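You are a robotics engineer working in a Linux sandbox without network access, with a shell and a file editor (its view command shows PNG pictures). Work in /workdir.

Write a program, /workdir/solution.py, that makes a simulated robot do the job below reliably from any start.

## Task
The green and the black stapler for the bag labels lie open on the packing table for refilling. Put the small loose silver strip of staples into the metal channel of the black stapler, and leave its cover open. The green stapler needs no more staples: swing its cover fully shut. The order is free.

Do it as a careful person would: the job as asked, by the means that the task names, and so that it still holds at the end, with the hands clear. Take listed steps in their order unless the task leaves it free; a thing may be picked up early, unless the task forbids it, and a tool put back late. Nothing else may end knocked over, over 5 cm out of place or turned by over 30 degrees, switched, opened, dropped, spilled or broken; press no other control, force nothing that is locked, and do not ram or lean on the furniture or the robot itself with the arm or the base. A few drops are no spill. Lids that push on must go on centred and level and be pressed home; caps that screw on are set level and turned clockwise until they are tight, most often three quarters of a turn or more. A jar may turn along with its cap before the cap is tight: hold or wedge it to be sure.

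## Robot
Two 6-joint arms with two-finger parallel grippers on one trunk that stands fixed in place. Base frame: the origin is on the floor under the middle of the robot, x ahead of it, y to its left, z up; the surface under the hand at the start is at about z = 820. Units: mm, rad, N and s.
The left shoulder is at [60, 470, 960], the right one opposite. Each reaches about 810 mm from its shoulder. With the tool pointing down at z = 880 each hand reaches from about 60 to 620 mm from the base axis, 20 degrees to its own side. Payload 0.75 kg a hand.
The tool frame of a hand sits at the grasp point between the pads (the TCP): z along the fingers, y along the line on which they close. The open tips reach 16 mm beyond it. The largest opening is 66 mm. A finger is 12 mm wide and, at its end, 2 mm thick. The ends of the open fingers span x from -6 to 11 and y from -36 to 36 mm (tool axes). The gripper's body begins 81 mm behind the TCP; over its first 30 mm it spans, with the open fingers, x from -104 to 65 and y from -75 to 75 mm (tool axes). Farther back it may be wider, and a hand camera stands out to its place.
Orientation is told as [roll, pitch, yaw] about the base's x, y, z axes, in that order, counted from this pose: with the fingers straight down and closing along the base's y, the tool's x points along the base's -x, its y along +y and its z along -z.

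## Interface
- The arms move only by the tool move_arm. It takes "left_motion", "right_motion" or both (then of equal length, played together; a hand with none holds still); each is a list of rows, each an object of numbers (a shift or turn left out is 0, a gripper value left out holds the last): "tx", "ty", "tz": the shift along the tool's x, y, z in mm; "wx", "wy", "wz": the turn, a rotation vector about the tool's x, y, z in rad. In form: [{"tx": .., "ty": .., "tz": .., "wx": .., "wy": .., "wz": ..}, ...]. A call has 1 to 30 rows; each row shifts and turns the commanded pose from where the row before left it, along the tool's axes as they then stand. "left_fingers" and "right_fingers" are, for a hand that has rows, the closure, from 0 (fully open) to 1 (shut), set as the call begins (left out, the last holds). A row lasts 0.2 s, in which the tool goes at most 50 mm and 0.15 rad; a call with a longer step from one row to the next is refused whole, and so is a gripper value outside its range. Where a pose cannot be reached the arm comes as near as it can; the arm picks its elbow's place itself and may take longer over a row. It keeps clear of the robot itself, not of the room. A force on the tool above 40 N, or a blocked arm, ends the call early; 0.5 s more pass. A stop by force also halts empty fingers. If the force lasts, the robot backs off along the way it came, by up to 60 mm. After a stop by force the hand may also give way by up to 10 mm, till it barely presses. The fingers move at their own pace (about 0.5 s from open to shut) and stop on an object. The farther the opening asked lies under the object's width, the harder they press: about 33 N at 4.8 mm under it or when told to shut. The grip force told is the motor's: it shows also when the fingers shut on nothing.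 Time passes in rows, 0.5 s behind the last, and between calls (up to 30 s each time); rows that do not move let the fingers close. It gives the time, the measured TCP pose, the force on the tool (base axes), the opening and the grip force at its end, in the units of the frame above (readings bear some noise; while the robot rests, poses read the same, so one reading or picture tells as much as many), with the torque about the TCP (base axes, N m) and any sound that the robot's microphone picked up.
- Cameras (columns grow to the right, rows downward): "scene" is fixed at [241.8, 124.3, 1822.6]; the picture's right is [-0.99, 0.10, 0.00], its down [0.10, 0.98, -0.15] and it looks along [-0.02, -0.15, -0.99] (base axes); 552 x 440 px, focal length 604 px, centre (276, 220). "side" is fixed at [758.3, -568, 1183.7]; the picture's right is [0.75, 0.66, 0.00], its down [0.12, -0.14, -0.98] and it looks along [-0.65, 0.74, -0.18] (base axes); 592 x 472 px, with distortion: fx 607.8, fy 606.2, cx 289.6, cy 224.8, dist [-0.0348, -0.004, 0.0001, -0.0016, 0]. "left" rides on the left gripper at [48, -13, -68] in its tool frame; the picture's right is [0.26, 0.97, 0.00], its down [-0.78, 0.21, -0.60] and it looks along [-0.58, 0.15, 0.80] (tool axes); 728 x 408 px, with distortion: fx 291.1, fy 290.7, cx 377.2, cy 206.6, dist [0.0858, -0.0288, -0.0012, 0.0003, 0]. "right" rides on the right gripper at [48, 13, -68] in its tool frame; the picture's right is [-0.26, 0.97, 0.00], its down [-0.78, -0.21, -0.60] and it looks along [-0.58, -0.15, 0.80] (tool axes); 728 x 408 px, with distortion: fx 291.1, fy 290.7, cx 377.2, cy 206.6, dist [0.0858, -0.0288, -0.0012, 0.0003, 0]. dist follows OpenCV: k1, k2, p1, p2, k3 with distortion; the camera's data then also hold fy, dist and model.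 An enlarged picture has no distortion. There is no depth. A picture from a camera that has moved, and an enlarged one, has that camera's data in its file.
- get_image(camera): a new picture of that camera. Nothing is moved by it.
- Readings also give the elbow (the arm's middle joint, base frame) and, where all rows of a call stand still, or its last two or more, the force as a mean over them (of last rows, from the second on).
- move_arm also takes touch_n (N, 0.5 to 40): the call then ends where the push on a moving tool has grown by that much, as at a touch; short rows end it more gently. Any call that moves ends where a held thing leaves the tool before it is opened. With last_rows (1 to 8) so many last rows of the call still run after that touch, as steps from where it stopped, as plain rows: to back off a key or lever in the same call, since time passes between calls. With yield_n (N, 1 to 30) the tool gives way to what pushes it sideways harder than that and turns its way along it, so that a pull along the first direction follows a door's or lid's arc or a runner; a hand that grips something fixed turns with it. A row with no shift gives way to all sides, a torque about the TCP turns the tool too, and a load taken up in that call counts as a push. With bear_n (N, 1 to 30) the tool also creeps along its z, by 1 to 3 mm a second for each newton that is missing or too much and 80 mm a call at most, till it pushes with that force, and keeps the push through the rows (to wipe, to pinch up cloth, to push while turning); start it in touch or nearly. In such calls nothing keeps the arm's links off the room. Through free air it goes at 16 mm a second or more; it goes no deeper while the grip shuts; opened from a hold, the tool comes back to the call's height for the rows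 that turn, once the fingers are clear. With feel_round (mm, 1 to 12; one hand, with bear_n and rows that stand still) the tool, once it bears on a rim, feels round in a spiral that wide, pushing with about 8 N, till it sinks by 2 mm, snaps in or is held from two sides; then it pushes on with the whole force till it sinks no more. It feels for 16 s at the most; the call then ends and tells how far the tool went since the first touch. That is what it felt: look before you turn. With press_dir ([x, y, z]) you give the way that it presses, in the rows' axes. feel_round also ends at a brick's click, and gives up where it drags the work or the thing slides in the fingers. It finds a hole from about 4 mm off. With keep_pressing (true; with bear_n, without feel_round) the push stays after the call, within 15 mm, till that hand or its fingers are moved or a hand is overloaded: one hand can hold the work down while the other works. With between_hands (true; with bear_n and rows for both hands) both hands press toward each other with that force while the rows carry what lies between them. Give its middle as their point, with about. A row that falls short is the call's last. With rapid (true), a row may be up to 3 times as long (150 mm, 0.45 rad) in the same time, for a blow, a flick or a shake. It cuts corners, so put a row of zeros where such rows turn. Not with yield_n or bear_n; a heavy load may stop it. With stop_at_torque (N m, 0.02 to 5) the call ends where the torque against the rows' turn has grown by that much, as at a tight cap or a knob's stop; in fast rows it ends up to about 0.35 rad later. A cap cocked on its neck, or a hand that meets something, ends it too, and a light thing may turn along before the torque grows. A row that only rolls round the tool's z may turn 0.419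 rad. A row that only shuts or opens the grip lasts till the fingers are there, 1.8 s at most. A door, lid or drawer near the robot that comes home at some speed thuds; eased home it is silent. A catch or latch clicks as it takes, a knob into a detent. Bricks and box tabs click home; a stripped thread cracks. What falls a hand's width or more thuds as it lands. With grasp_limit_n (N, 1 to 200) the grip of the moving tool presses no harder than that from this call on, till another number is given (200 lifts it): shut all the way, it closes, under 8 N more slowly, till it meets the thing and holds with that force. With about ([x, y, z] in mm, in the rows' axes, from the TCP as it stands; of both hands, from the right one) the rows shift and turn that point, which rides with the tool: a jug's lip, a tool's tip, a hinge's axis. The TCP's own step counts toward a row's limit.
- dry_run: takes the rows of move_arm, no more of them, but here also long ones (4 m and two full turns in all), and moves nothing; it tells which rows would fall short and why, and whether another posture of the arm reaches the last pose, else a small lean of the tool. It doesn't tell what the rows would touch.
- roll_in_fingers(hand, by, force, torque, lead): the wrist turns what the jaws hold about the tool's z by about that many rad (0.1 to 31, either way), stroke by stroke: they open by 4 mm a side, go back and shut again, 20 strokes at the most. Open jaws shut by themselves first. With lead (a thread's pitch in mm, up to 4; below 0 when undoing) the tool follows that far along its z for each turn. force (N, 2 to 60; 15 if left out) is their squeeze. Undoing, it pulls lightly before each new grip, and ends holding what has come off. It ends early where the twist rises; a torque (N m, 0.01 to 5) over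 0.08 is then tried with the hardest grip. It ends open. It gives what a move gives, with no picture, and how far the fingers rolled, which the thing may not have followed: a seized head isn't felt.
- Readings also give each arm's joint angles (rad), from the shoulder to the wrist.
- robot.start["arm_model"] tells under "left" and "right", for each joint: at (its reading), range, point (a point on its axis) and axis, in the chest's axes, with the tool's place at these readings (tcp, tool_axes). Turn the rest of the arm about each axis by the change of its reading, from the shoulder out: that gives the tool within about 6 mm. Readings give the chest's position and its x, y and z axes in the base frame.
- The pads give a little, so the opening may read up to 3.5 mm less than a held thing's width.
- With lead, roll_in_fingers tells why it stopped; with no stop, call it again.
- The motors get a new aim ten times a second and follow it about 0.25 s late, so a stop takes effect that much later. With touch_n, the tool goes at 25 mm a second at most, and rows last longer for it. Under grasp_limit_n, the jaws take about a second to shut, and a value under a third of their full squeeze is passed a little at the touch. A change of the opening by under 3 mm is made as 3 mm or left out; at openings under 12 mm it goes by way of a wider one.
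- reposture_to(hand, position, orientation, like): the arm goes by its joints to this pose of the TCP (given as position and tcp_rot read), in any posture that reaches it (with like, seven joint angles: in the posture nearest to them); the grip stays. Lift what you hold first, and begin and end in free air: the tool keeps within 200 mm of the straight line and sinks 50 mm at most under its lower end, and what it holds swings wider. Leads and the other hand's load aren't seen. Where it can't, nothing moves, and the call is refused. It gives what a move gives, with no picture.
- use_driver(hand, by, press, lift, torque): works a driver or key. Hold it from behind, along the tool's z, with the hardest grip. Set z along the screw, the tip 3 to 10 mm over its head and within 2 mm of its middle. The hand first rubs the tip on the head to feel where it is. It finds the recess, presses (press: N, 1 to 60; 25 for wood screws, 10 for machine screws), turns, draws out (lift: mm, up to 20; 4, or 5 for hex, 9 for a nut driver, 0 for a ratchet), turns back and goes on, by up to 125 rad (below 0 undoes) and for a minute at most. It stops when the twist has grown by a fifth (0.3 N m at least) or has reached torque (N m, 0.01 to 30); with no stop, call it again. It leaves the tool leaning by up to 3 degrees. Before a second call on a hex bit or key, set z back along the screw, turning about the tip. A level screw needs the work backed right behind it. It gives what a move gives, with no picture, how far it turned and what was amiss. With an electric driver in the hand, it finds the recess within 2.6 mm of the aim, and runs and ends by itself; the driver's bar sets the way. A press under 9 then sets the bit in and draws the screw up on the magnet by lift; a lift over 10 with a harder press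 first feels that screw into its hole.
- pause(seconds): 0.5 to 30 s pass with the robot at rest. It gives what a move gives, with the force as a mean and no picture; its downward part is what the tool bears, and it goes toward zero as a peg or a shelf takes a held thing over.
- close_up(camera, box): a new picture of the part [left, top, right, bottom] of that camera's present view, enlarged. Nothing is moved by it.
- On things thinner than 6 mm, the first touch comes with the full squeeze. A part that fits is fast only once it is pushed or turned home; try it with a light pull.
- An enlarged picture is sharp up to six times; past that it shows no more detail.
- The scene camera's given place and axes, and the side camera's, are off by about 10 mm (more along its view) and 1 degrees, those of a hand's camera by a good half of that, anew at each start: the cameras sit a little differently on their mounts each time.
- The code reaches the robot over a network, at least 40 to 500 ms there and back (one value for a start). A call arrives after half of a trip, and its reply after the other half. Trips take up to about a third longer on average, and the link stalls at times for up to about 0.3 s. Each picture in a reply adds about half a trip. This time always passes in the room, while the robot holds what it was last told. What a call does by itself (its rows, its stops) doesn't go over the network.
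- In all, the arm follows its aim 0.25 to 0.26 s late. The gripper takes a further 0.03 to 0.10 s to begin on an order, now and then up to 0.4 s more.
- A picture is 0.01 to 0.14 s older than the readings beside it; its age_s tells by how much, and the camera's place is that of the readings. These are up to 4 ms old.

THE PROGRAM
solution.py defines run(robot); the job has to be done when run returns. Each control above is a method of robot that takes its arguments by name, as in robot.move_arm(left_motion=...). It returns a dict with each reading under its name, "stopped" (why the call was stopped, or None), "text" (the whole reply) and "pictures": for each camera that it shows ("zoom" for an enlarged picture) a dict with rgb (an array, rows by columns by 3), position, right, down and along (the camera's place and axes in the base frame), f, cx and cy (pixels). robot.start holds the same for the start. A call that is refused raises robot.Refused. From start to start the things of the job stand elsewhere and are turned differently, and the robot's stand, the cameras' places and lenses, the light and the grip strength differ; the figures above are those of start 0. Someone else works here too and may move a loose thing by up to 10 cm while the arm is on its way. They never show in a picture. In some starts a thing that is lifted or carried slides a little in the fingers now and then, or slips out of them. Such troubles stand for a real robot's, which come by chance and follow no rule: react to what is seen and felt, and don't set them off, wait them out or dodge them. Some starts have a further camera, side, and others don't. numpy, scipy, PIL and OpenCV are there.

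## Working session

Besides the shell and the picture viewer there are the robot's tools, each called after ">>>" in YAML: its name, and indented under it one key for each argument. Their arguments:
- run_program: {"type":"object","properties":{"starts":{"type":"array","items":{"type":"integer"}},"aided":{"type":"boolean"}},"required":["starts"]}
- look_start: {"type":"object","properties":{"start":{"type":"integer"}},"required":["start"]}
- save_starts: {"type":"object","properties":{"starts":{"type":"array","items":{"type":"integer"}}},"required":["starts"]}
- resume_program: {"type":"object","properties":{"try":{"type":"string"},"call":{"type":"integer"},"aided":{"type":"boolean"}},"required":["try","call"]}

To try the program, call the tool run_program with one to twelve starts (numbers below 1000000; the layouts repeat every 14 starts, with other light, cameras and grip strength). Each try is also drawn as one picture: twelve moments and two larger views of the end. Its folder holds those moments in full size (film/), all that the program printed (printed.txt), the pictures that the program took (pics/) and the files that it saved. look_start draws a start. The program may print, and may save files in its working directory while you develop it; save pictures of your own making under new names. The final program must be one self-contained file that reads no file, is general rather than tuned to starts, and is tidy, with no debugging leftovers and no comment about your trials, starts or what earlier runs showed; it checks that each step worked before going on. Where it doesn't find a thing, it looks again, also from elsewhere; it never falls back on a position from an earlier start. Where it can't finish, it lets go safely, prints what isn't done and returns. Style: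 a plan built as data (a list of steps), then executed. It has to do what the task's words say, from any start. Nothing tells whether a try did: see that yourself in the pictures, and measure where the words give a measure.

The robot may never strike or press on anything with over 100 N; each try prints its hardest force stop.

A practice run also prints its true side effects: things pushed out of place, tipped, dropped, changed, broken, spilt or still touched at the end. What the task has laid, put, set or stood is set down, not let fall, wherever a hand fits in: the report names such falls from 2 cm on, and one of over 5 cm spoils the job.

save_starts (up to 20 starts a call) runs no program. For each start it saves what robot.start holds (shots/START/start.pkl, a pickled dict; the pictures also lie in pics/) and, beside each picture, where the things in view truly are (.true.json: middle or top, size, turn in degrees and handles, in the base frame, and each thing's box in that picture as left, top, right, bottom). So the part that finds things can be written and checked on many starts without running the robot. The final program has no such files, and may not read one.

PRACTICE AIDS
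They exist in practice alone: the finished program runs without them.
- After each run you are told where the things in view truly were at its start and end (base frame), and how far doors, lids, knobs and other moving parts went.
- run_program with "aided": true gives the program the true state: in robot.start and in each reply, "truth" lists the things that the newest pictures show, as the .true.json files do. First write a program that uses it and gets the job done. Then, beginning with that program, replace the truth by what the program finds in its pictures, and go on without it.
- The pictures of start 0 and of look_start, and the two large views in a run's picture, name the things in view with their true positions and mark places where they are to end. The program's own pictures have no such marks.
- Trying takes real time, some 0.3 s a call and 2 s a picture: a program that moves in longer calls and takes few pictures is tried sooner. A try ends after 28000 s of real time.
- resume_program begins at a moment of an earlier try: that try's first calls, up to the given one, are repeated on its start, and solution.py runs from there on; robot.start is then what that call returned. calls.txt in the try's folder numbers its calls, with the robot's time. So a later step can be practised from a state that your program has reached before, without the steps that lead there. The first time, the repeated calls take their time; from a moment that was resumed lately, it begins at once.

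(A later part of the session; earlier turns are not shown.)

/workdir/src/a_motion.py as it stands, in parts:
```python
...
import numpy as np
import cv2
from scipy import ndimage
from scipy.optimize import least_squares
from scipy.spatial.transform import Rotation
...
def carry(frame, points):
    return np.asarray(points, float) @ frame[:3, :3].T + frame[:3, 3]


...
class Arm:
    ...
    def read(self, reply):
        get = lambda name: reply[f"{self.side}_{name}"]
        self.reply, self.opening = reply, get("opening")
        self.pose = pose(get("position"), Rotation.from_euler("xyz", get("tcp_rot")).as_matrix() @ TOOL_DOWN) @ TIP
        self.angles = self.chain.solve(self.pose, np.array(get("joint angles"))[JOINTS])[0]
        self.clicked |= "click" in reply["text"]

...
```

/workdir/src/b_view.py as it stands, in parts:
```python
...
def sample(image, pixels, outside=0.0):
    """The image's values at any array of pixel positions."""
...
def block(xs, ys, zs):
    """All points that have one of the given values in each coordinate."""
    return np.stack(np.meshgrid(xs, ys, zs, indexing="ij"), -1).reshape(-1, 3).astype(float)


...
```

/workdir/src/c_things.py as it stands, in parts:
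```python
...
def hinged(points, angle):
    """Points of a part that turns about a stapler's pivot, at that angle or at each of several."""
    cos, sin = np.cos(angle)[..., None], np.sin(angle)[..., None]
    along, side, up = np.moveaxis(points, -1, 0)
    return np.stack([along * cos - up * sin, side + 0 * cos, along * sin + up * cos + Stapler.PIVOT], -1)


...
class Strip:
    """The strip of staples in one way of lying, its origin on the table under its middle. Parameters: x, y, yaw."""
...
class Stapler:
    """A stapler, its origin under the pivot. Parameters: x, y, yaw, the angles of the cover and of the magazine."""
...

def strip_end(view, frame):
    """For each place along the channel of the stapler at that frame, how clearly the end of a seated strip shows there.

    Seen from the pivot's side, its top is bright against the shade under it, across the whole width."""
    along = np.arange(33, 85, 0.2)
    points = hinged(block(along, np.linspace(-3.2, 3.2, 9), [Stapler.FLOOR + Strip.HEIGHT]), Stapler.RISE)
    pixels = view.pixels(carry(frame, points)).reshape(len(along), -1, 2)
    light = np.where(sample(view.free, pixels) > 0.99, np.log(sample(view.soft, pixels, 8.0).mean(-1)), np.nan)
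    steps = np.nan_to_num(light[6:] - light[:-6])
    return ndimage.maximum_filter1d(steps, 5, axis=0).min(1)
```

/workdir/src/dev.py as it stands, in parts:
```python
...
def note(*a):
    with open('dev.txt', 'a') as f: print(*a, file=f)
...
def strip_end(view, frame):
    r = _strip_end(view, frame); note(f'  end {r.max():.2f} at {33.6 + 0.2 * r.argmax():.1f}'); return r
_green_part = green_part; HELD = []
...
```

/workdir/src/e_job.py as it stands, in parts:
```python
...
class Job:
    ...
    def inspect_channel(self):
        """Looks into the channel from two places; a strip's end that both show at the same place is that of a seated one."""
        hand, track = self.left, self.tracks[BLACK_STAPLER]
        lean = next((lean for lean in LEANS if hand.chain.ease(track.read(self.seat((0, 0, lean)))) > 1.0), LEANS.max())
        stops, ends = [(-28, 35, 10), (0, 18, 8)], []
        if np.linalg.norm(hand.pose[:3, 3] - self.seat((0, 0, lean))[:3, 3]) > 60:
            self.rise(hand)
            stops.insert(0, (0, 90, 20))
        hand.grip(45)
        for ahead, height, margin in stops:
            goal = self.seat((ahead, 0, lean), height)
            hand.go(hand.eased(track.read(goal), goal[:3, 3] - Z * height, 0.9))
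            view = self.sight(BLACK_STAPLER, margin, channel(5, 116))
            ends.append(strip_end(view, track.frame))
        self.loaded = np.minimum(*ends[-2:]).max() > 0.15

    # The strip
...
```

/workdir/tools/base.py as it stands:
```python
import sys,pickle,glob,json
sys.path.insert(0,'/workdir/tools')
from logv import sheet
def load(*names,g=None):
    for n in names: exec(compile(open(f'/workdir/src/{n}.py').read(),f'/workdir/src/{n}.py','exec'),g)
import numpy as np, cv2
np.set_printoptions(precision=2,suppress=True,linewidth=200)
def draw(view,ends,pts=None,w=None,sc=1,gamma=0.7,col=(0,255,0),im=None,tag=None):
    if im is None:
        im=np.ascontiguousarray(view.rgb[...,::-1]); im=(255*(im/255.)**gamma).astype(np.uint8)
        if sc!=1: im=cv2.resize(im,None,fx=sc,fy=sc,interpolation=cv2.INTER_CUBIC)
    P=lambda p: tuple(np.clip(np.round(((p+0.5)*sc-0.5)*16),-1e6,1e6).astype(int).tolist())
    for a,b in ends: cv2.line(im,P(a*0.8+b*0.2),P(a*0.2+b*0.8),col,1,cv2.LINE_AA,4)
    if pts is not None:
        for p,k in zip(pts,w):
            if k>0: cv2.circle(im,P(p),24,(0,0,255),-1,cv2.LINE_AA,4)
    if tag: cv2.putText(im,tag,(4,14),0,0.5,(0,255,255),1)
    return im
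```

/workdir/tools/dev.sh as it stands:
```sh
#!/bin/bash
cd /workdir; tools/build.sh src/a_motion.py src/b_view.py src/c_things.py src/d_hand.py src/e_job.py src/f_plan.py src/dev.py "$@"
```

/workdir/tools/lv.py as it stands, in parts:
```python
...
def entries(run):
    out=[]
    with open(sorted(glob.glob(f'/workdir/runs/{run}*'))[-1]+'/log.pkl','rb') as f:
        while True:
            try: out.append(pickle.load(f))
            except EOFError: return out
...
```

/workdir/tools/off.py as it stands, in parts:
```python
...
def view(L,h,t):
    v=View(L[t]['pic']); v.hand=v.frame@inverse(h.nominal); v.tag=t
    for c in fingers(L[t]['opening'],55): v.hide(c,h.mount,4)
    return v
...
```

View /workdir/view/m.png

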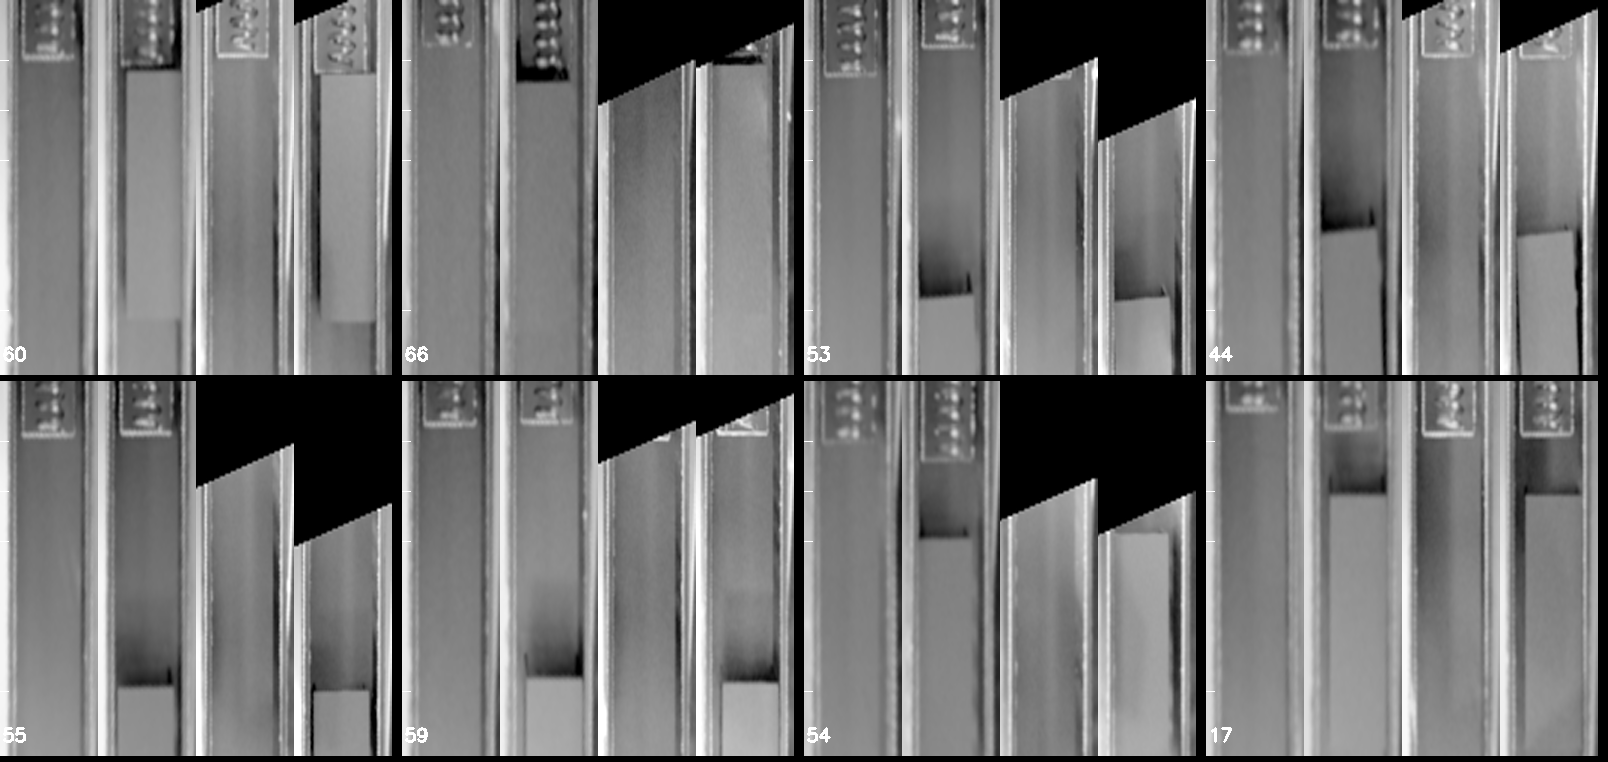

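```bash
cd /workdir/tools && cat > prof.py <<'E'
import pickle, numpy as np
from scipy import ndimage
np.set_printoptions(precision=2, suppress=True, linewidth=220)
D=pickle.load(open('/tmp/rect.pkl','rb'))
s=np.arange(24,100,0.25); cols=np.arange(-8,8.01,0.25)
sel=[np.argmin(abs(cols-c)) for c in np.linspace(-3.2,3.2,9)]
def ends(im):
    L=im[:,sel].copy(); L[L<=np.log(8.01)]=np.nan
    W=np.lib.stride_tricks.sliding_window_view(L,5+10,axis=0)
    st=np.nan_to_num(W[...,5:].min(-1)-W[...,0])
    return ndimage.maximum_filter1d(st,5,axis=0).min(1)
for k,rows in D.items():
    out=[]
    for row in rows:
        for im in (row[0],row[-1]):
            e=ends(im); ss=s[:len(e)]+0.6
            lo=(ss>24)&(ss<33.5); hi=(ss>=33.5)&(ss<85)
            out.append(f"[{e[lo].max():.2f}@{ss[lo][e[lo].argmax()]:.1f} {e[hi].max():.2f}@{ss[hi][e[hi].argmax()]:.1f}]")
    print(k,*out)
E
python3 prof.py 2>&1 | tail -25
```

```text
60 [0.06@28.4 0.02@36.4] [0.57@30.9 0.02@64.6] [-0.01@31.1 0.03@53.1] [0.18@30.6 0.03@60.1]
66 [0.07@27.9 0.01@62.6] [0.66@31.6 0.01@82.8] [0.00@24.6 0.04@76.6] [0.31@30.4 0.03@54.9]
17 [0.09@25.1 0.02@54.1] [-0.15@27.6 0.78@34.9] [-0.03@26.4 0.04@40.4] [-0.05@31.1 0.55@35.1]
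35 [0.08@27.4 0.02@74.1] [0.06@27.1 1.23@57.6] [0.00@24.6 0.05@46.1] [0.00@24.6 1.03@57.4]
36 [0.07@27.1 0.01@80.8] [0.08@27.1 1.09@53.1] [0.00@24.6 0.02@47.6] [0.00@24.6 0.96@53.6]
37 [0.02@27.4 0.02@84.8] [0.02@33.4 0.84@53.4] [0.00@24.6 0.03@66.8] [0.00@24.6 0.38@53.6]
38 [0.04@26.9 0.02@37.4] [0.04@26.6 0.85@53.1] [0.00@24.6 0.04@42.1] [0.00@24.6 0.79@52.9]
43 [0.04@26.9 0.02@35.1] [0.08@29.4 1.13@53.6] [0.00@24.6 0.03@57.4] [0.00@24.6 1.22@53.4]
44 [0.12@28.4 0.02@75.6] [0.08@26.9 0.70@46.4] [-0.02@30.9 0.03@81.8] [0.00@24.6 0.44@46.9]
46 [0.04@30.1 0.03@66.3] [0.02@30.4 0.69@43.1] [0.00@24.6 0.02@69.6] [0.00@24.6 0.34@43.6]
47 [0.09@27.4 0.02@55.6] [0.08@26.9 0.95@56.1] [0.00@27.1 0.04@50.6] [-0.05@26.6 0.76@56.6]
48 [0.03@33.4 0.02@38.1] [0.01@33.4 0.71@57.4] [0.00@28.6 0.03@66.6] [0.00@24.6 0.69@58.1]
53 [0.06@30.1 0.02@50.6] [0.04@27.6 0.79@53.1] [0.00@24.6 0.03@50.4] [0.00@24.6 0.50@53.1]
54 [0.02@25.1 0.03@81.1] [-0.07@29.4 0.35@39.1] [0.00@24.6 0.05@66.8] [0.00@24.6 0.34@39.1]
49 [0.04@29.4 0.03@59.6] [-0.01@29.6 1.26@40.6] [0.00@24.6 0.04@39.6] [0.00@24.6 1.27@40.4]
50 [0.06@27.4 0.02@69.6] [0.05@27.9 1.10@53.9] [0.00@24.6 0.04@39.6] [0.00@24.6 1.14@54.1]
55 [0.05@27.4 0.03@54.9] [0.03@30.1 0.88@54.1] [0.00@24.6 0.05@61.1] [0.00@24.6 0.48@54.6]
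56 [0.02@32.9 0.02@75.6] [0.00@30.4 0.60@48.9] [0.00@24.6 0.03@70.1] [0.00@24.6 0.19@49.1]
59 [0.08@26.6 0.02@58.1] [0.08@26.4 0.71@53.1] [0.00@24.6 0.04@52.4] [0.00@24.6 0.85@53.6]
```

```bash
cd /workdir && python3 - <<'E'
import re
p='src/c_things.py'; s=open(p).read()
i=s.index('def strip_end')
s=s[:i]+'''def strip_end(view, frame):
    """For each place along the channel of the stapler at that frame, how clearly the end of a seated strip shows there.

    Seen from the pivot's side, its top is bright against the shade under it, across the whole width and for some
    millimetres on, unlike a glint. Places that the picture doesn't show give NaN."""
    along = np.arange(27, 88, 0.2)
    points = hinged(block(along, np.linspace(-3.2, 3.2, 9), [Stapler.FLOOR + Strip.HEIGHT]), Stapler.RISE)
    pixels = view.pixels(carry(frame, points)).reshape(len(along), -1, 2)
    light = np.where(sample(view.free, pixels) > 0.99, np.log(sample(view.soft, pixels, 8.0).mean(-1)), np.nan)
    stretches = sliding_window_view(light, 19, axis=0)
    steps = stretches[..., 6:].min(-1) - stretches[..., 0]
    return sliding_window_view(steps, 7, axis=0).max(-1).min(1)
'''
open(p,'w').write(s)
p='src/a_motion.py'; s=open(p).read()
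s=s.replace("import cv2\nfrom scipy import ndimage","import cv2\nfrom numpy.lib.stride_tricks import sliding_window_view\nfrom scipy import ndimage")
open(p,'w').write(s)
p='src/e_job.py'; s=open(p).read()
s=s.replace('''"""Looks into the channel from two places; a strip's end that both show at the same place is that of a seated one."""''',
'''"""Looks into the channel from two places for the end of a seated strip; where both show it, they have to agree."""''')
s=s.replace('''        self.loaded = np.minimum(*ends[-2:]).max() > 0.15
''','''        slanting, steep = ends[-2:]
        self.loaded = self.source is not None and ((slanting > 0.22) & ~(steep < 0.11)).any()
''')
open(p,'w').write(s)
p='src/dev.py'; s=open(p).read()
s=s.replace("note(f'  end {r.max():.2f} at {33.6 + 0.2 * r.argmax():.1f}')","q = np.nan_to_num(r); note(f'  end {q.max():.2f} at {28.2 + 0.2 * q.argmax():.1f} from {28.2 + 0.2 * np.isfinite(r).argmax():.0f}')")
open(p,'w').write(s)
E
tools/dev.sh; cat runs/032_start64/printed.txt | head -20; cat tools/pr.py
```

```text
review_cover: the green stapler isn't in sight
survey: the green stapler isn't where it was
pick_strip: the strip of staples isn't where it was
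carry_strip: the left arm was stopped in row 25 (left hand): the held thing left the tool
Done: shut the green stapler
Done: put the strip into the black stapler
from lv import *
load('a_motion','b_view','c_things','d_hand','e_job',g=globals())
def view_of(e):
    v=View.__new__(View); v.f=e['f']; v.centre=e['centre']; v.rgb=e['rgb']; v.free=e['free'].astype(np.float32); v.frame=e['frame']; v.hand=e['hand']
    v.size=np.array(v.rgb.shape[1::-1]); v.soft=cv2.GaussianBlur(v.rgb.astype(np.float32),(0,0),0.7)+8; return v
class H: pass
def track_of(e,thing):
    h=H(); h.mount=e['mount']; h.error=np.zeros(6); h.doubt=0.06
    t=Track(h,thing,e['prior'][0][6:]); t.belief=Belief(*e['prior']); t.seen_from=e['seen']; return t
def prongs(view, frame):
    far = -np.sign(carry(inverse(frame), view.frame[:3, 3])[0])
    points = block(far * np.linspace(13.3, 14.5, 7), np.arange(-80, 81) / 10, [Strip.HEIGHT])
    colours = np.log(sample(view.soft, view.pixels(carry(frame, points)), 8.0)).reshape(7, -1, 3).mean(0)
    out=[]
    for mix in ([-1,0,1],[1/3]*3,[-2/3,1/3,4/3]):
        cool = colours @ mix
        ridge = cool[12:-12] - np.maximum(cool[:-24], cool[24:])
        out.append((ridge[:35].max(), ridge[-35:].max()))
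    return np.array(out)
if __name__=='__main__':
  for d in sorted(glob.glob('/workdir/runs/0[12]*')):
    try: L=entries(d.split('/')[-1])
    except Exception: continue
    for e in L:
        if 'prior' in e and 'seen' in e and e.get('ok') and e['tag'][-1] in 'su' and e['f']>800:
            v=view_of(e); t=track_of(e,STRIP); 
            if not t.match(v): print(d[-12:],e['tag'],'nofit'); continue
            rel=inverse(t.frame)@t.true(v.hand)
            if abs(rel[0,0])<0.7 or rel[2,3]<15: continue
            r=prongs(v,t.frame); print(d[-12:],e['tag'],'h=%.0f'%rel[2,3],r.min(1),r.max(1))
```

```bash
cd /workdir && ls runs/032_start64/pics | grep png | head -70 | tr '\n' ' '; sed -n 1,400p runs/032_start64/calls.txt | cut -c1-90 | grep -n "get_image\|close_up" | head -60
```

```text
000_left.png 000_right.png 000_scene.png 000_side.png 006_scene.png 010_zoom.png 012_zoom.png 013_right.png 015_zoom.png 018_zoom.png 022_zoom.png 027_right.png 029_right.png 032_right.png 034_right.png 040_right.png 041_zoom.png 045_zoom.png 051_right.png 053_right.png 056_right.png 058_right.png 060_right.png 063_right.png 069_right.png 075_right.png 077_zoom.png 083_right.png 085_zoom.png 088_zoom.png 092_zoom.png 098_right.png 100_right.png 102_right.png 108_right.png 109_zoom.png 114_zoom.png 116_zoom.png 117_left.png 119_zoom.png 122_zoom.png 125_zoom.png 128_zoom.png 130_zoom.png 135_left.png 138_zoom.png 139_zoom.png 143_zoom.png 145_zoom.png 150_zoom.png 152_zoom.png 154_zoom.png 159_left.png 162_zoom.png 163_zoom.png 167_zoom.png 169_zoom.png 171_zoom.png 173_zoom.png 184_zoom.png 186_zoom.png 188_zoom.png 5:5 6.5 s get_image
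8:8 12.2 s close_up
10:10 14.0 s close_up
11:11 14.3 s get_image
13:13 16.9 s close_up
15:15 19.5 s close_up
18:18 27.1 s close_up
22:22 32.5 s get_image
24:24 35.1 s get_image
26:26 37.6 s get_image
28:28 40.2 s get_image
32:32 49.2 s get_image
33:33 50.2 s close_up
36:36 57.1 s close_up
41:41 63.0 s get_image
43:43 65.7 s get_image
45:45 68.2 s get_image
47:47 70.7 s get_image
49:49 73.2 s get_image
51:51 75.5 s get_image
55:55 84.4 s get_image
60:60 90.6 s get_image
62:62 93.5 s close_up
67:67 99.3 s get_image
69:69 102.0 s close_up
71:71 104.6 s close_up
74:74 112.2 s close_up
79:79 119.8 s get_image
81:81 122.5 s get_image
83:83 124.9 s get_image
87:87 133.8 s get_image
88:88 134.8 s close_up
92:92 143.7 s close_up
94:94 145.6 s close_up
95:95 145.9 s get_image
97:97 148.7 s close_up
99:99 151.4 s close_up
102:102 158.0 s close_up
104:104 160.4 s close_up
106:106 162.9 s close_up
110:110 169.9 s get_image
113:113 176.2 s close_up
114:114 176.7 s close_up
117:117 180.1 s close_up
119:119 182.0 s close_up
123:123 190.1 s close_up
125:125 192.7 s close_up
127:127 195.1 s close_up
131:131 202.2 s get_image
134:134 208.4 s close_up
135:135 209.0 s close_up
138:138 212.8 s close_up
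140:140 214.9 s close_up
142:142 216.6 s close_up
144:144 218.3 s close_up
153:153 236.8 s close_up
155:155 239.4 s close_up
157:157 241.7 s close_up
```

>>> run_program:
  starts: [60,64,66]

```text
start 60: the program ran to its end; ended at 469 s after 271 calls; force stops 0; side effects: none; picture: runs/033_start60/film.png
truly, at the start (base frame, mm): staple strip middle [343.0, 351.0, 822.0], turned -25.0 degrees; black stapler staple channel top [382.0, 28.0, 848.0], turned -45.0 degrees; green stapler cover middle [300.0, -120.0, 865.0], turned to 125.0 degrees (shut 4.0, open 125.0); black stapler cover middle [295.0, 115.0, 872.0], turned to 125.0 degrees (shut 4.0, open 125.0); black stapler magazine middle [372.0, 38.0, 845.0], turned to 14.0 degrees (shut 14.0, open 0.0); green stapler magazine middle [365.0, -185.0, 843.0], turned to 14.0 degrees (shut 14.0, open 0.0); black stapler middle [369.0, 41.0, 835.0], turned -45.0 degrees; green stapler middle [362.0, -182.0, 835.0], turned -45.0 degrees; paper label middle [482.0, 48.0, 820.0], its own corners [[470.0, 16.0, 820.0], [500.0, 19.0, 820.0], [494.0, 80.0, 820.0], [464.0, 77.0, 820.0]], 100% lying open; sweet bun middle [514.0, 131.0, 839.0]; sweet bun middle [513.0, 188.0, 838.0]; sweet bun middle [571.0, 129.0, 839.0]; open film bag middle [571.0, 157.0, 835.0]; sweet bun middle [571.0, 187.0, 839.0]; paper label middle [493.0, 305.0, 821.0], its own corners [[492.0, 339.0, 821.0], [465.0, 325.0, 821.0], [494.0, 270.0, 820.0], [521.0, 285.0, 820.0]], 100% lying open; paper label middle [532.0, 262.0, 821.0], its own corners [[498.0, 258.0, 821.0], [514.0, 233.0, 820.0], [566.0, 266.0, 820.0], [550.0, 291.0, 821.0]], 100% lying open
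truly, at the end (base frame, mm): staple strip middle [373.0, 33.0, 850.0], turned -46.0 degrees; black stapler staple channel top [382.0, 28.0, 848.0], turned -45.0 degrees; green stapler cover middle [350.0, -169.0, 863.0], turned to 4.5 degrees (shut 4.0, open 125.0); paper label middle [486.0, 368.0, 820.0], its own corners [[452.0, 365.0, 820.0], [467.0, 339.0, 820.0], [520.0, 370.0, 820.0], [505.0, 396.0, 820.0]], 100% lying open; sweet bun middle [560.0, 542.0, 839.0]; paper label middle [490.0, 350.0, 820.0], its own corners [[457.0, 341.0, 820.0], [476.0, 318.0, 820.0], [523.0, 358.0, 820.0], [504.0, 381.0, 821.0]], 100% lying open; paper label middle [482.0, 322.0, 820.0], its own corners [[475.0, 356.0, 821.0], [451.0, 337.0, 820.0], [489.0, 288.0, 820.0], [513.0, 307.0, 820.0]], 100% lying open; paper label middle [498.0, 326.0, 821.0], its own corners [[502.0, 292.0, 821.0], [527.0, 308.0, 821.0], [494.0, 360.0, 821.0], [469.0, 344.0, 821.0]], 100% lying open; paper label middle [518.0, 332.0, 820.0], its own corners [[518.0, 297.0, 820.0], [545.0, 311.0, 820.0], [518.0, 366.0, 821.0], [491.0, 353.0, 821.0]], 100% lying open; paper label middle [493.0, 305.0, 821.0], its own corners [[492.0, 339.0, 821.0], [465.0, 325.0, 821.0], [494.0, 270.0, 820.0], [521.0, 285.0, 820.0]], 100% lying open; sweet bun middle [616.0, 547.0, 839.0]; open film bag middle [614.0, 577.0, 835.0]; paper label middle [508.0, 296.0, 821.0], its own corners [[475.0, 285.0, 821.0], [496.0, 264.0, 820.0], [541.0, 307.0, 820.0], [520.0, 328.0, 821.0]], 100% lying open; foil wrapper middle [418.0, -514.0, 708.0], its own corners [[369.0, -487.0, 700.0], [379.0, -553.0, 700.0], [467.0, -535.0, 701.0], [459.0, -477.0, 700.0]], 90% lying open; labelled bun bag middle [588.0, -322.0, 856.0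], turned -120.0 degrees; paper label middle [526.0, 278.0, 821.0], its own corners [[493.0, 269.0, 821.0], [512.0, 246.0, 820.0], [559.0, 286.0, 820.0], [540.0, 309.0, 821.0]], 100% lying open
truly, parts that move: green stapler cover turns from 4 (shut) to 125 (open) degrees: 125 at the start, 4.5 to 125 on the way, 4.5 at the end; black stapler cover turns from 4 (shut) to 125 (open) degrees: 125 at the start, 125 to 125 on the way, 125 at the end; black stapler magazine turns from 14 (shut) to 0 (open) degrees: 14 at the start, 14 to 14 on the way, 14 at the end; green stapler magazine turns from 14 (shut) to 0 (open) degrees: 14 at the start, 14 to 14 on the way, 14 at the end
carry_strip: the left arm was stopped in row 26 (left hand): the held thing left the tool
find_strip: the strip of staples isn't to be found within reach
find_strip: the strip of staples isn't to be found within reach
find_strip: the strip of staples isn't to be found within reach
find_strip: the strip of staples isn't to be found within reach
find_strip: the strip of staples isn't to be found within reach
Done: shut the green stapler
Not done: put the strip into the black stapler

start 64: the program ran to its end; ended at 205 s after 133 calls; force stops 0; side effects: none; picture: runs/033_start64/film.png
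truly, at the start (base frame, mm): staple strip middle [314.0, 198.0, 822.0], turned 78.0 degrees; black stapler staple channel top [432.0, -72.0, 848.0], turned -45.0 degrees; green stapler cover middle [350.0, -220.0, 865.0], turned to 125.0 degrees (shut 4.0, open 125.0); green stapler magazine middle [415.0, -285.0, 843.0], turned to 14.0 degrees (shut 14.0, open 0.0); green stapler middle [412.0, -282.0, 835.0], turned -45.0 degrees; sweet bun middle [603.0, 500.0, 839.0]; sweet bun middle [547.0, 619.0, 839.0]; sweet bun middle [610.0, 442.0, 839.0]; black stapler magazine middle [422.0, -62.0, 845.0], turned to 14.0 degrees (shut 14.0, open 0.0); sweet bun middle [547.0, 676.0, 839.0]; sweet bun middle [604.0, 620.0, 839.0]; sweet bun middle [659.0, 505.0, 838.0]; paper label middle [536.0, 268.0, 820.0], its own corners [[502.0, 265.0, 820.0], [517.0, 239.0, 820.0], [570.0, 270.0, 820.0], [555.0, 296.0, 820.0]], 100% lying open; black stapler middle [419.0, -59.0, 835.0], turned -45.0 degrees; open film bag middle [664.0, 477.0, 835.0]; sweet bun middle [666.0, 447.0, 839.0]
truly, at the end (base frame, mm): staple strip middle [423.0, -62.0, 847.0], turned 136.0 degrees; black stapler staple channel top [432.0, -72.0, 848.0], turned -45.0 degrees; green stapler cover middle [420.0, -280.0, 863.0], turned to 4.5 degrees (shut 4.0, open 125.0); sweet bun middle [547.0, 619.0, 839.0]; green stapler magazine middle [424.0, -285.0, 843.0], turned to 14.0 degrees (shut 14.0, open 0.0); sweet bun middle [547.0, 676.0, 839.0]; green stapler middle [421.0, -282.0, 835.0], turned -45.0 degrees; sweet bun middle [603.0, 500.0, 839.0]; open film bag middle [577.0, 677.0, 835.0]; sweet bun middle [604.0, 620.0, 839.0]; label drawer middle [462.0, 560.0, 725.0], slid to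 0.0 (shut 0.0, open 300.0); sweet bun middle [610.0, 442.0, 839.0]; sweet bun middle [604.0, 677.0, 839.0]; labelled bun bag middle [638.0, -422.0, 856.0], turned -120.0 degrees
truly, parts that move: green stapler cover turns from 4 (shut) to 125 (open) degrees: 125 at the start, 4.5 to 125 on the way, 4.5 at the end; green stapler magazine turns from 14 (shut) to 0 (open) degrees: 14 at the start, 14 to 14 on the way, 14 at the end; black stapler magazine turns from 14 (shut) to 0 (open) degrees: 14 at the start, 14 to 14 on the way, 14 at the end; black stapler cover turns from 4 (shut) to 125 (open) degrees: 125 at the start, 125 to 125 on the way, 125 at the end; label drawer slides from 0 (shut) to 300 (open) mm: 0 at the start, 0 to 0 on the way, 0 at the end; staple drawer slides from 0 (shut) to 300 (open) mm: 0 at the start, 0 to 0 on the way, 0 at the end
Done: shut the green stapler
Done: put the strip into the black stapler

start 66: the program ran to its end; ended at 204 s after 134 calls; force stops 0; side effects: none; picture: runs/033_start66/film.png
truly, at the start (base frame, mm): staple strip middle [415.0, 228.0, 822.0], turned -100.0 degrees; black stapler staple channel top [432.0, -72.0, 848.0], turned -45.0 degrees; green stapler cover middle [350.0, -220.0, 865.0], turned to 125.0 degrees (shut 4.0, open 125.0); black stapler cover middle [345.0, 15.0, 872.0], turned to 125.0 degrees (shut 4.0, open 125.0); green stapler magazine middle [415.0, -285.0, 843.0], turned to 14.0 degrees (shut 14.0, open 0.0); black stapler magazine middle [422.0, -62.0, 845.0], turned to 14.0 degrees (shut 14.0, open 0.0); green stapler middle [412.0, -282.0, 835.0], turned -45.0 degrees; black stapler middle [419.0, -59.0, 835.0], turned -45.0 degrees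; sweet bun middle [564.0, 31.0, 839.0]; sweet bun middle [563.0, 88.0, 838.0]; paper label middle [532.0, -52.0, 820.0], its own corners [[520.0, -84.0, 820.0], [550.0, -81.0, 820.0], [544.0, -20.0, 820.0], [514.0, -23.0, 820.0]], 100% lying open; paper label middle [543.0, 205.0, 821.0], its own corners [[542.0, 239.0, 821.0], [515.0, 225.0, 821.0], [544.0, 171.0, 820.0], [571.0, 185.0, 820.0]], 100% lying open; paper label middle [532.0, 222.0, 820.0], its own corners [[525.0, 256.0, 821.0], [501.0, 237.0, 820.0], [539.0, 188.0, 820.0], [563.0, 207.0, 820.0]], 100% lying open; paper label middle [558.0, 196.0, 821.0], its own corners [[525.0, 185.0, 821.0], [546.0, 164.0, 820.0], [591.0, 207.0, 820.0], [570.0, 228.0, 821.0]], 100% lying open; open film bag middle [621.0, 58.0, 835.0]; sweet bun middle [621.0, 29.0, 839.0]
truly, at the end (base frame, mm): staple strip middle [426.0, -72.0, 849.0], turned -47.0 degrees; black stapler staple channel top [429.0, -74.0, 848.0], turned -47.0 degrees; green stapler cover middle [420.0, -270.0, 863.0], turned to 4.5 degrees (shut 4.0, open 125.0); green stapler magazine middle [424.0, -275.0, 843.0], turned to 14.0 degrees (shut 14.0, open 0.0); green stapler middle [422.0, -271.0, 835.0], turned -50.0 degrees; sweet bun middle [603.0, 500.0, 839.0]; sweet bun middle [610.0, 442.0, 839.0]; labelled bun bag middle [638.0, -422.0, 856.0], turned -120.0 degrees
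truly, parts that move: green stapler cover turns from 4 (shut) to 125 (open) degrees: 125 at the start, 4.5 to 125 on the way, 4.5 at the end; black stapler cover turns from 4 (shut) to 125 (open) degrees: 125 at the start, 125 to 125 on the way, 125 at the end; green stapler magazine turns from 14 (shut) to 0 (open) degrees: 14 at the start, 14 to 14 on the way, 14 at the end; black stapler magazine turns from 14 (shut) to 0 (open) degrees: 14 at the start, 12.3 to 14 on the way, 14 at the end
Done: shut the green stapler
Done: put the strip into the black stapler
```

```bash
cd /workdir && grep -n "" runs/033_start60/dev.txt | sed -n '/pick_strip/,$p' | cut -c1-210 | head -60; echo; sed -n '/carry_strip/,$p' runs/033_start66/dev.txt | cut -c1-210
```

```text
56:> pick_strip 138.8 99.8
57:  way [180.   0.   0.]
58:  28s ok 1.00 z3.4 tip=[ 0.3  0.6 57.2] d=[ 0.3  0.2 -0.1] e=-1.3 [1.3 0.1 1.1] p=[345. 348.] [154.9]
59:  29s ok 1.00 z3.6 tip=[-1.7  1.4 24.9] d=[0.4 0.8 0.2] e=-1.1 [ 1.6 -0.1  1.1] p=[345. 348.] [154.9]
60:  30s ok 1.00 z3.8 tip=[-0.9  1.1 10.4] d=[0.1 0.3 0.3] e=-0.8 [ 1.7 -0.1  1. ] p=[345. 348.] [154.9]
61:  31s ok 1.00 z4.0 tip=[ 0.7 -0.1  1.3] d=[0.1 0.3 0.2] e=-0.6 [ 1.6 -0.1  0.8] p=[345. 348.] [154.8]
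62:   32held [-1.5  1.2 -0.3] 8.2
63:> carry_strip 157.0 99.8
64:    STOP t=164.7 p=[382.2  29.  865.2] F=1 op=0.0 elbow=1.35 lag=[0 0 0 0 0 0] stopped in row 26 (left hand): the held thing left the tool; the commanded pose is now the measured one stopped in row 26 (left 
65:SETBACK carry_strip the left arm was stopped in row 26 (left hand): the held thing left the tool
66:> let_go 164.7 99.8
67:> survey 168.2 99.8
68:> inspect_channel 168.2 99.8
69:  33b ok 0.95 z2.0 tip=[ 46.3   2.7 113.7] d=[-0.3  1.2  1.4] e=-0.9 [ 0.9 -0.2  1.3] p=[328.  82.] [-44.6 137.2  14.1]
70:  end 0.01 at 81.8 from 28
71:  34b ok 1.00 z1.6 tip=[35.2  0.8 58.6] d=[ 0.7 -0.7 -0.8] e=-1.7 [0.7 0.2 1.2] p=[328.  82.] [-44.7 137.2  14.1]
72:  end 0.03 at 37.2 from 28
73:  35b ok 0.99 z1.6 tip=[65.7  0.  48.2] d=[-0.5 -0.4 -0.4] e=-2.1 [ 0.6 -0.2  1.6] p=[328.  82.] [-44.5 137.2  14. ]
74:  end 0.05 at 61.0 from 28
75:> find_strip 176.9 99.8
76:  spot s 0.67 [509. 155.] 
77:  36s FAIL 0.50 z1.0 tip=[-184.   -84.5  167.1] d=[0. 0. 0.] e=-2.1 [ 0.6 -0.2  1.6] p=[509. 155.] [8.5]
78:  spot w 0.77 [518. 155.] 
79:  37w ok 0.78 z1.0 tip=[190.3  77.5 165. ] d=[-7.4  6.1 -2.2] e=-4.2 [1.1 0.2 1.7] p=[512. 156.] [190.8]
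80:  spot w 0.75 [530. 162.] 
81:  way_up w [np.float64(0.39), np.float64(0.58)]
82:  38w FAIL 0.56 z4.0 tip=[-15.5  -4.9  58.5] d=[0. 0. 0.] e=-3.1 [ 0.8 -0.   1.7] p=[530. 162.] [4.9]
83:  spot s 0.69 [553. 152.] 
84:  39s FAIL 0.62 z1.0 tip=[-90.1   5.2 166. ] d=[0. 0. 0.] e=-2.1 [ 0.6 -0.2  1.6] p=[553. 152.] [358.7]
85:  spot w 0.68 [555. 148.] 
86:  40w FAIL 0.59 z1.0 tip=[ 59.5 -71.3 166. ] d=[0. 0. 0.] e=-2.1 [ 0.6 -0.2  1.6] p=[555. 148.] [222.8]
87:> overview 199.2 99.8
88:  spot s 0.84 [534. 190.] 
89:  spot b 1.00 [323.  60.] 
90:  spot g 1.00 [ 305. -160.] 
91:  spot s 0.68 [543. 205.] 
92:  41s FAIL 0.70 z1.0 tip=[-36.8 -42.1 167.4] d=[0. 0. 0.] e=-2.1 [ 0.6 -0.2  1.6] p=[543. 205.] [-389.9]
93:  spot w 0.75 [540. 206.] 
94:  42w FAIL 0.65 z1.0 tip=[ 38.8  37.4 167.4] d=[0. 0. 0.] e=-2.1 [ 0.6 -0.2  1.6] p=[540. 206.] [-203.9]
95:  spot s 0.68 [396. -11.] 
96:  43s ok 0.88 z1.0 tip=[120.1  21.2 171.4] d=[-1.  16.2  0.1] e=-2.0 [ 0.6 -0.2  1.6] p=[399.  -9.] [135.5]
97:  spot s 0.65 [272. 110.] 
98:  44s FAIL 0.48 z1.0 tip=[-77.6 -46.1 172.9] d=[0. 0. 0.] e=-2.1 [ 0.6 -0.2  1.6] p=[272. 110.] [-138.4]
99:  spot w 0.67 [468. 101.] 
100:  45w FAIL 0.59 z1.0 tip=[ -97.  -167.7  172.9] d=[0. 0. 0.] e=-2.1 [ 0.6 -0.2  1.6] p=[468. 101.] [-89.3]
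101:  spot s 0.32 [378. 292.] 46x
102:  spot w 0.38 [470. 312.] 47x
103:  spot s 0.45 [466. 358.] 48x
104:  spot w 0.50 [508. 243.] 49x
105:  spot s 0.63 [479. 154.] 
106:  50s FAIL 0.31 z1.0 tip=[ 84.1 -27.5 170.2] d=[0. 0. 0.] e=-2.1 [ 0.6 -0.2  1.6] p=[479. 154.] [-141.4]
107:  spot w 0.68 [470. 115.] 
108:  51w FAIL 0.47 z1.0 tip=[-40.6 -61.7 170.2] d=[0. 0. 0.] e=-2.1 [ 0.6 -0.2  1.6] p=[470. 115.] [-63.2]
109:  spot s 0.66 [ 312. -137.] 
110:  52s FAIL 0.56 z1.0 tip=[112.2 122.5 162.7] d=[0. 0. 0.] e=-2.1 [ 0.6 -0.2  1.6] p=[ 312. -137.] [29.]
111:  spot w 0.72 [ 310. -131.] 
112:  53w FAIL 0.50 z1.0 tip=[127.2  97.9 162.7] d=[0. 0. 0.] e=-2.1 [ 0.6 -0.2  1.6] p=[ 310. -131.] [37.9]
113:SETBACK find_strip the strip of staples isn't to be found within reach
114:> let_go 229.2 99.8
115:> survey 229.2 99.8

> carry_strip 145.8 93.3
  33b ok 1.00 z1.7 tip=[66.8 -1.6 40.5] d=[-0.6 -0.3  0. ] e=-2.0 [ 0.8 -0.1  1. ] p=[378. -16.] [-44.7 138.1  14. ]
> insert_strip 153.6 93.3
  34b ok 0.98 z2.2 tip=[70.5  1.  39.1] d=[ 0.2  0.1 -0.2] e=-2.2 [ 0.6 -0.   1. ] p=[378. -16.] [-44.7 138.1  14. ]
  unsettled [ 1.5 -0.8  0.5] [5, 0.3, 0.6]
  35b ok 0.91 z2.1 tip=[70.3 -0.6 35.5] d=[-0.4  0.3 -0. ] e=-2.2 [0.6 0.1 1. ] p=[378. -16.] [-44.6 138.1  14. ]
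   36last [ 0.4  2.6 16.4] 8.1
  release [1.58, -0.24, -1.25] [ 0.6  0.4 -0.3] [1.48, 0.64, -1.05]
> inspect_channel 191.3 93.3
  37b ok 0.93 z1.8 tip=[35.   3.5 60.9] d=[-0.1  2.1  0.9] e=-1.3 [0.9 0.1 1.4] p=[377. -16.] [-46.2 138.1  14. ]
  end 0.91 at 55.2 from 28
  38b ok 0.98 z1.9 tip=[67.  -0.6 51.7] d=[ 0.3  0.2 -0.9] e=-2.2 [0.9 0.1 1.4] p=[377. -16.] [-46.3 138.1  14. ]
  end 0.84 at 55.4 from 33
```

View /workdir/runs/033_start60/film.png

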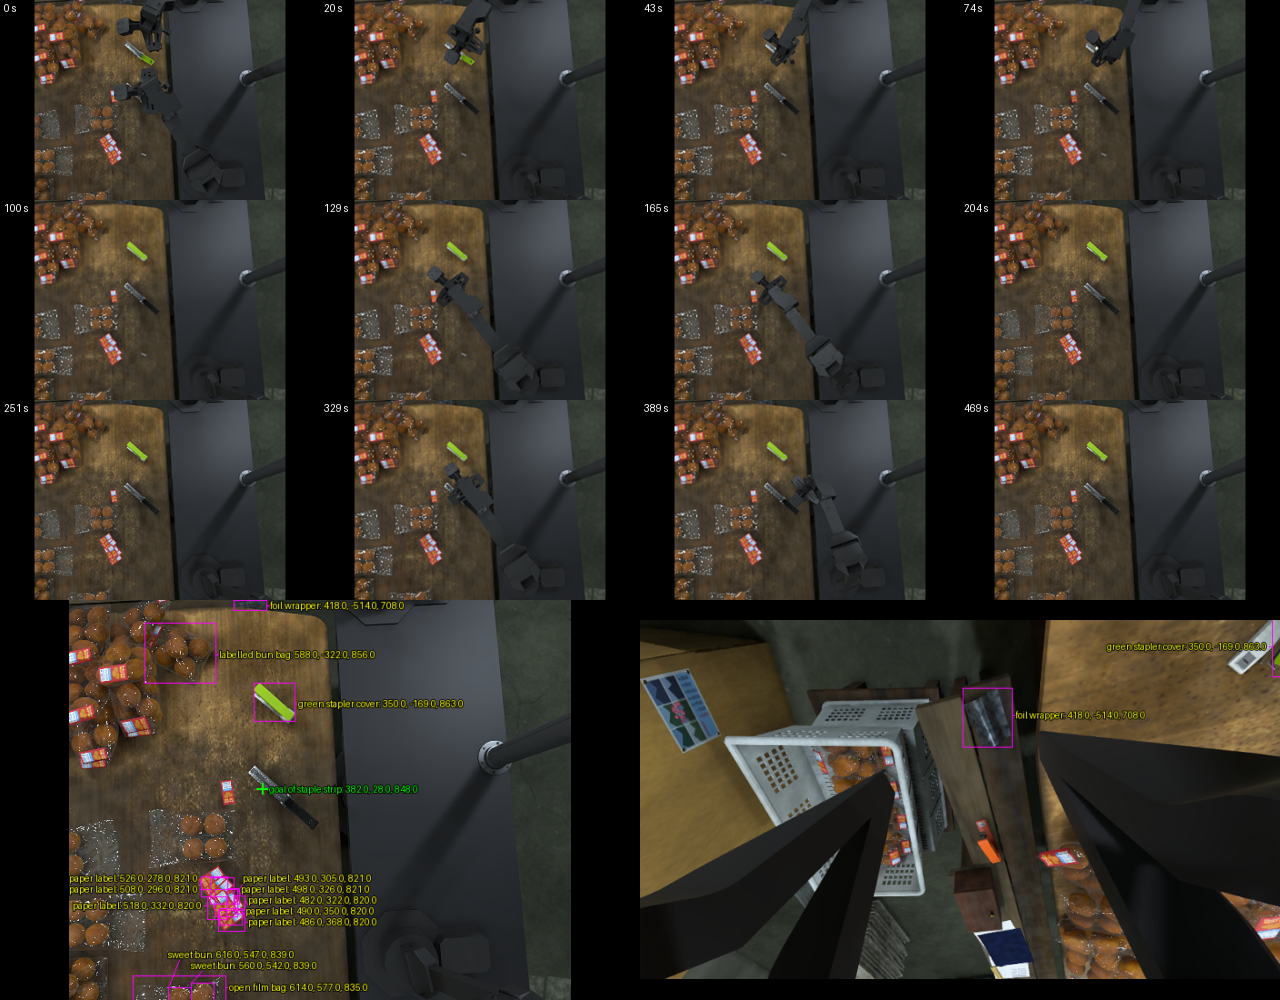

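```bash
cd /workdir/tools && cat lv.py | head -40; python3 - <<'E'
from lv import *
L=entries('033_start60')
ims=[L[i]['rgb'] for i in (32,33,34,35)]
import cv2, numpy as np
ims=[cv2.resize(np.clip(255*(i/255.)**0.7,0,255).astype(np.uint8),None,fx=1.2,fy=1.2,interpolation=cv2.INTER_CUBIC) for i in ims]
cv2.imwrite('/workdir/view/m.png',np.vstack([np.hstack(ims[:2]),np.hstack(ims[2:])])[...,::-1])
E
```

```text
# lv.py RUN cols scale [tags/indices..] : overlays of logged fits
from base import *
def entries(run):
    out=[]
    with open(sorted(glob.glob(f'/workdir/runs/{run}*'))[-1]+'/log.pkl','rb') as f:
        while True:
            try: out.append(pickle.load(f))
            except EOFError: return out
class V: pass
def overlay(e,lines=True,tag=''):
    v=V(); v.rgb=e['rgb']; im=draw(v,[],tag=tag+e['tag'])
    if 'ends' in e and lines:
        s=e['support']; draw(v,e['ends'][s>0.3],im=im); draw(v,e['ends'][s<=0.3],col=(0,0,255),im=im)
    return im
if __name__=='__main__':
    ims=[]
    for run in sys.argv[1].split(','):
        L=entries(run); want=sys.argv[4:]
        for w in want or map(str,range(len(L))):
            raw=w.endswith('r'); w=w[:-1] if raw else w
            for e in ([L[int(w)]] if w.lstrip('-').isdigit() else [e for e in L if e['tag'].lstrip('0123456789')==w]): ims.append(overlay(e,not raw,run[4:]+' '))
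    sheet(ims,int(sys.argv[2]),'/workdir/view/m.png',float(sys.argv[3]))
```

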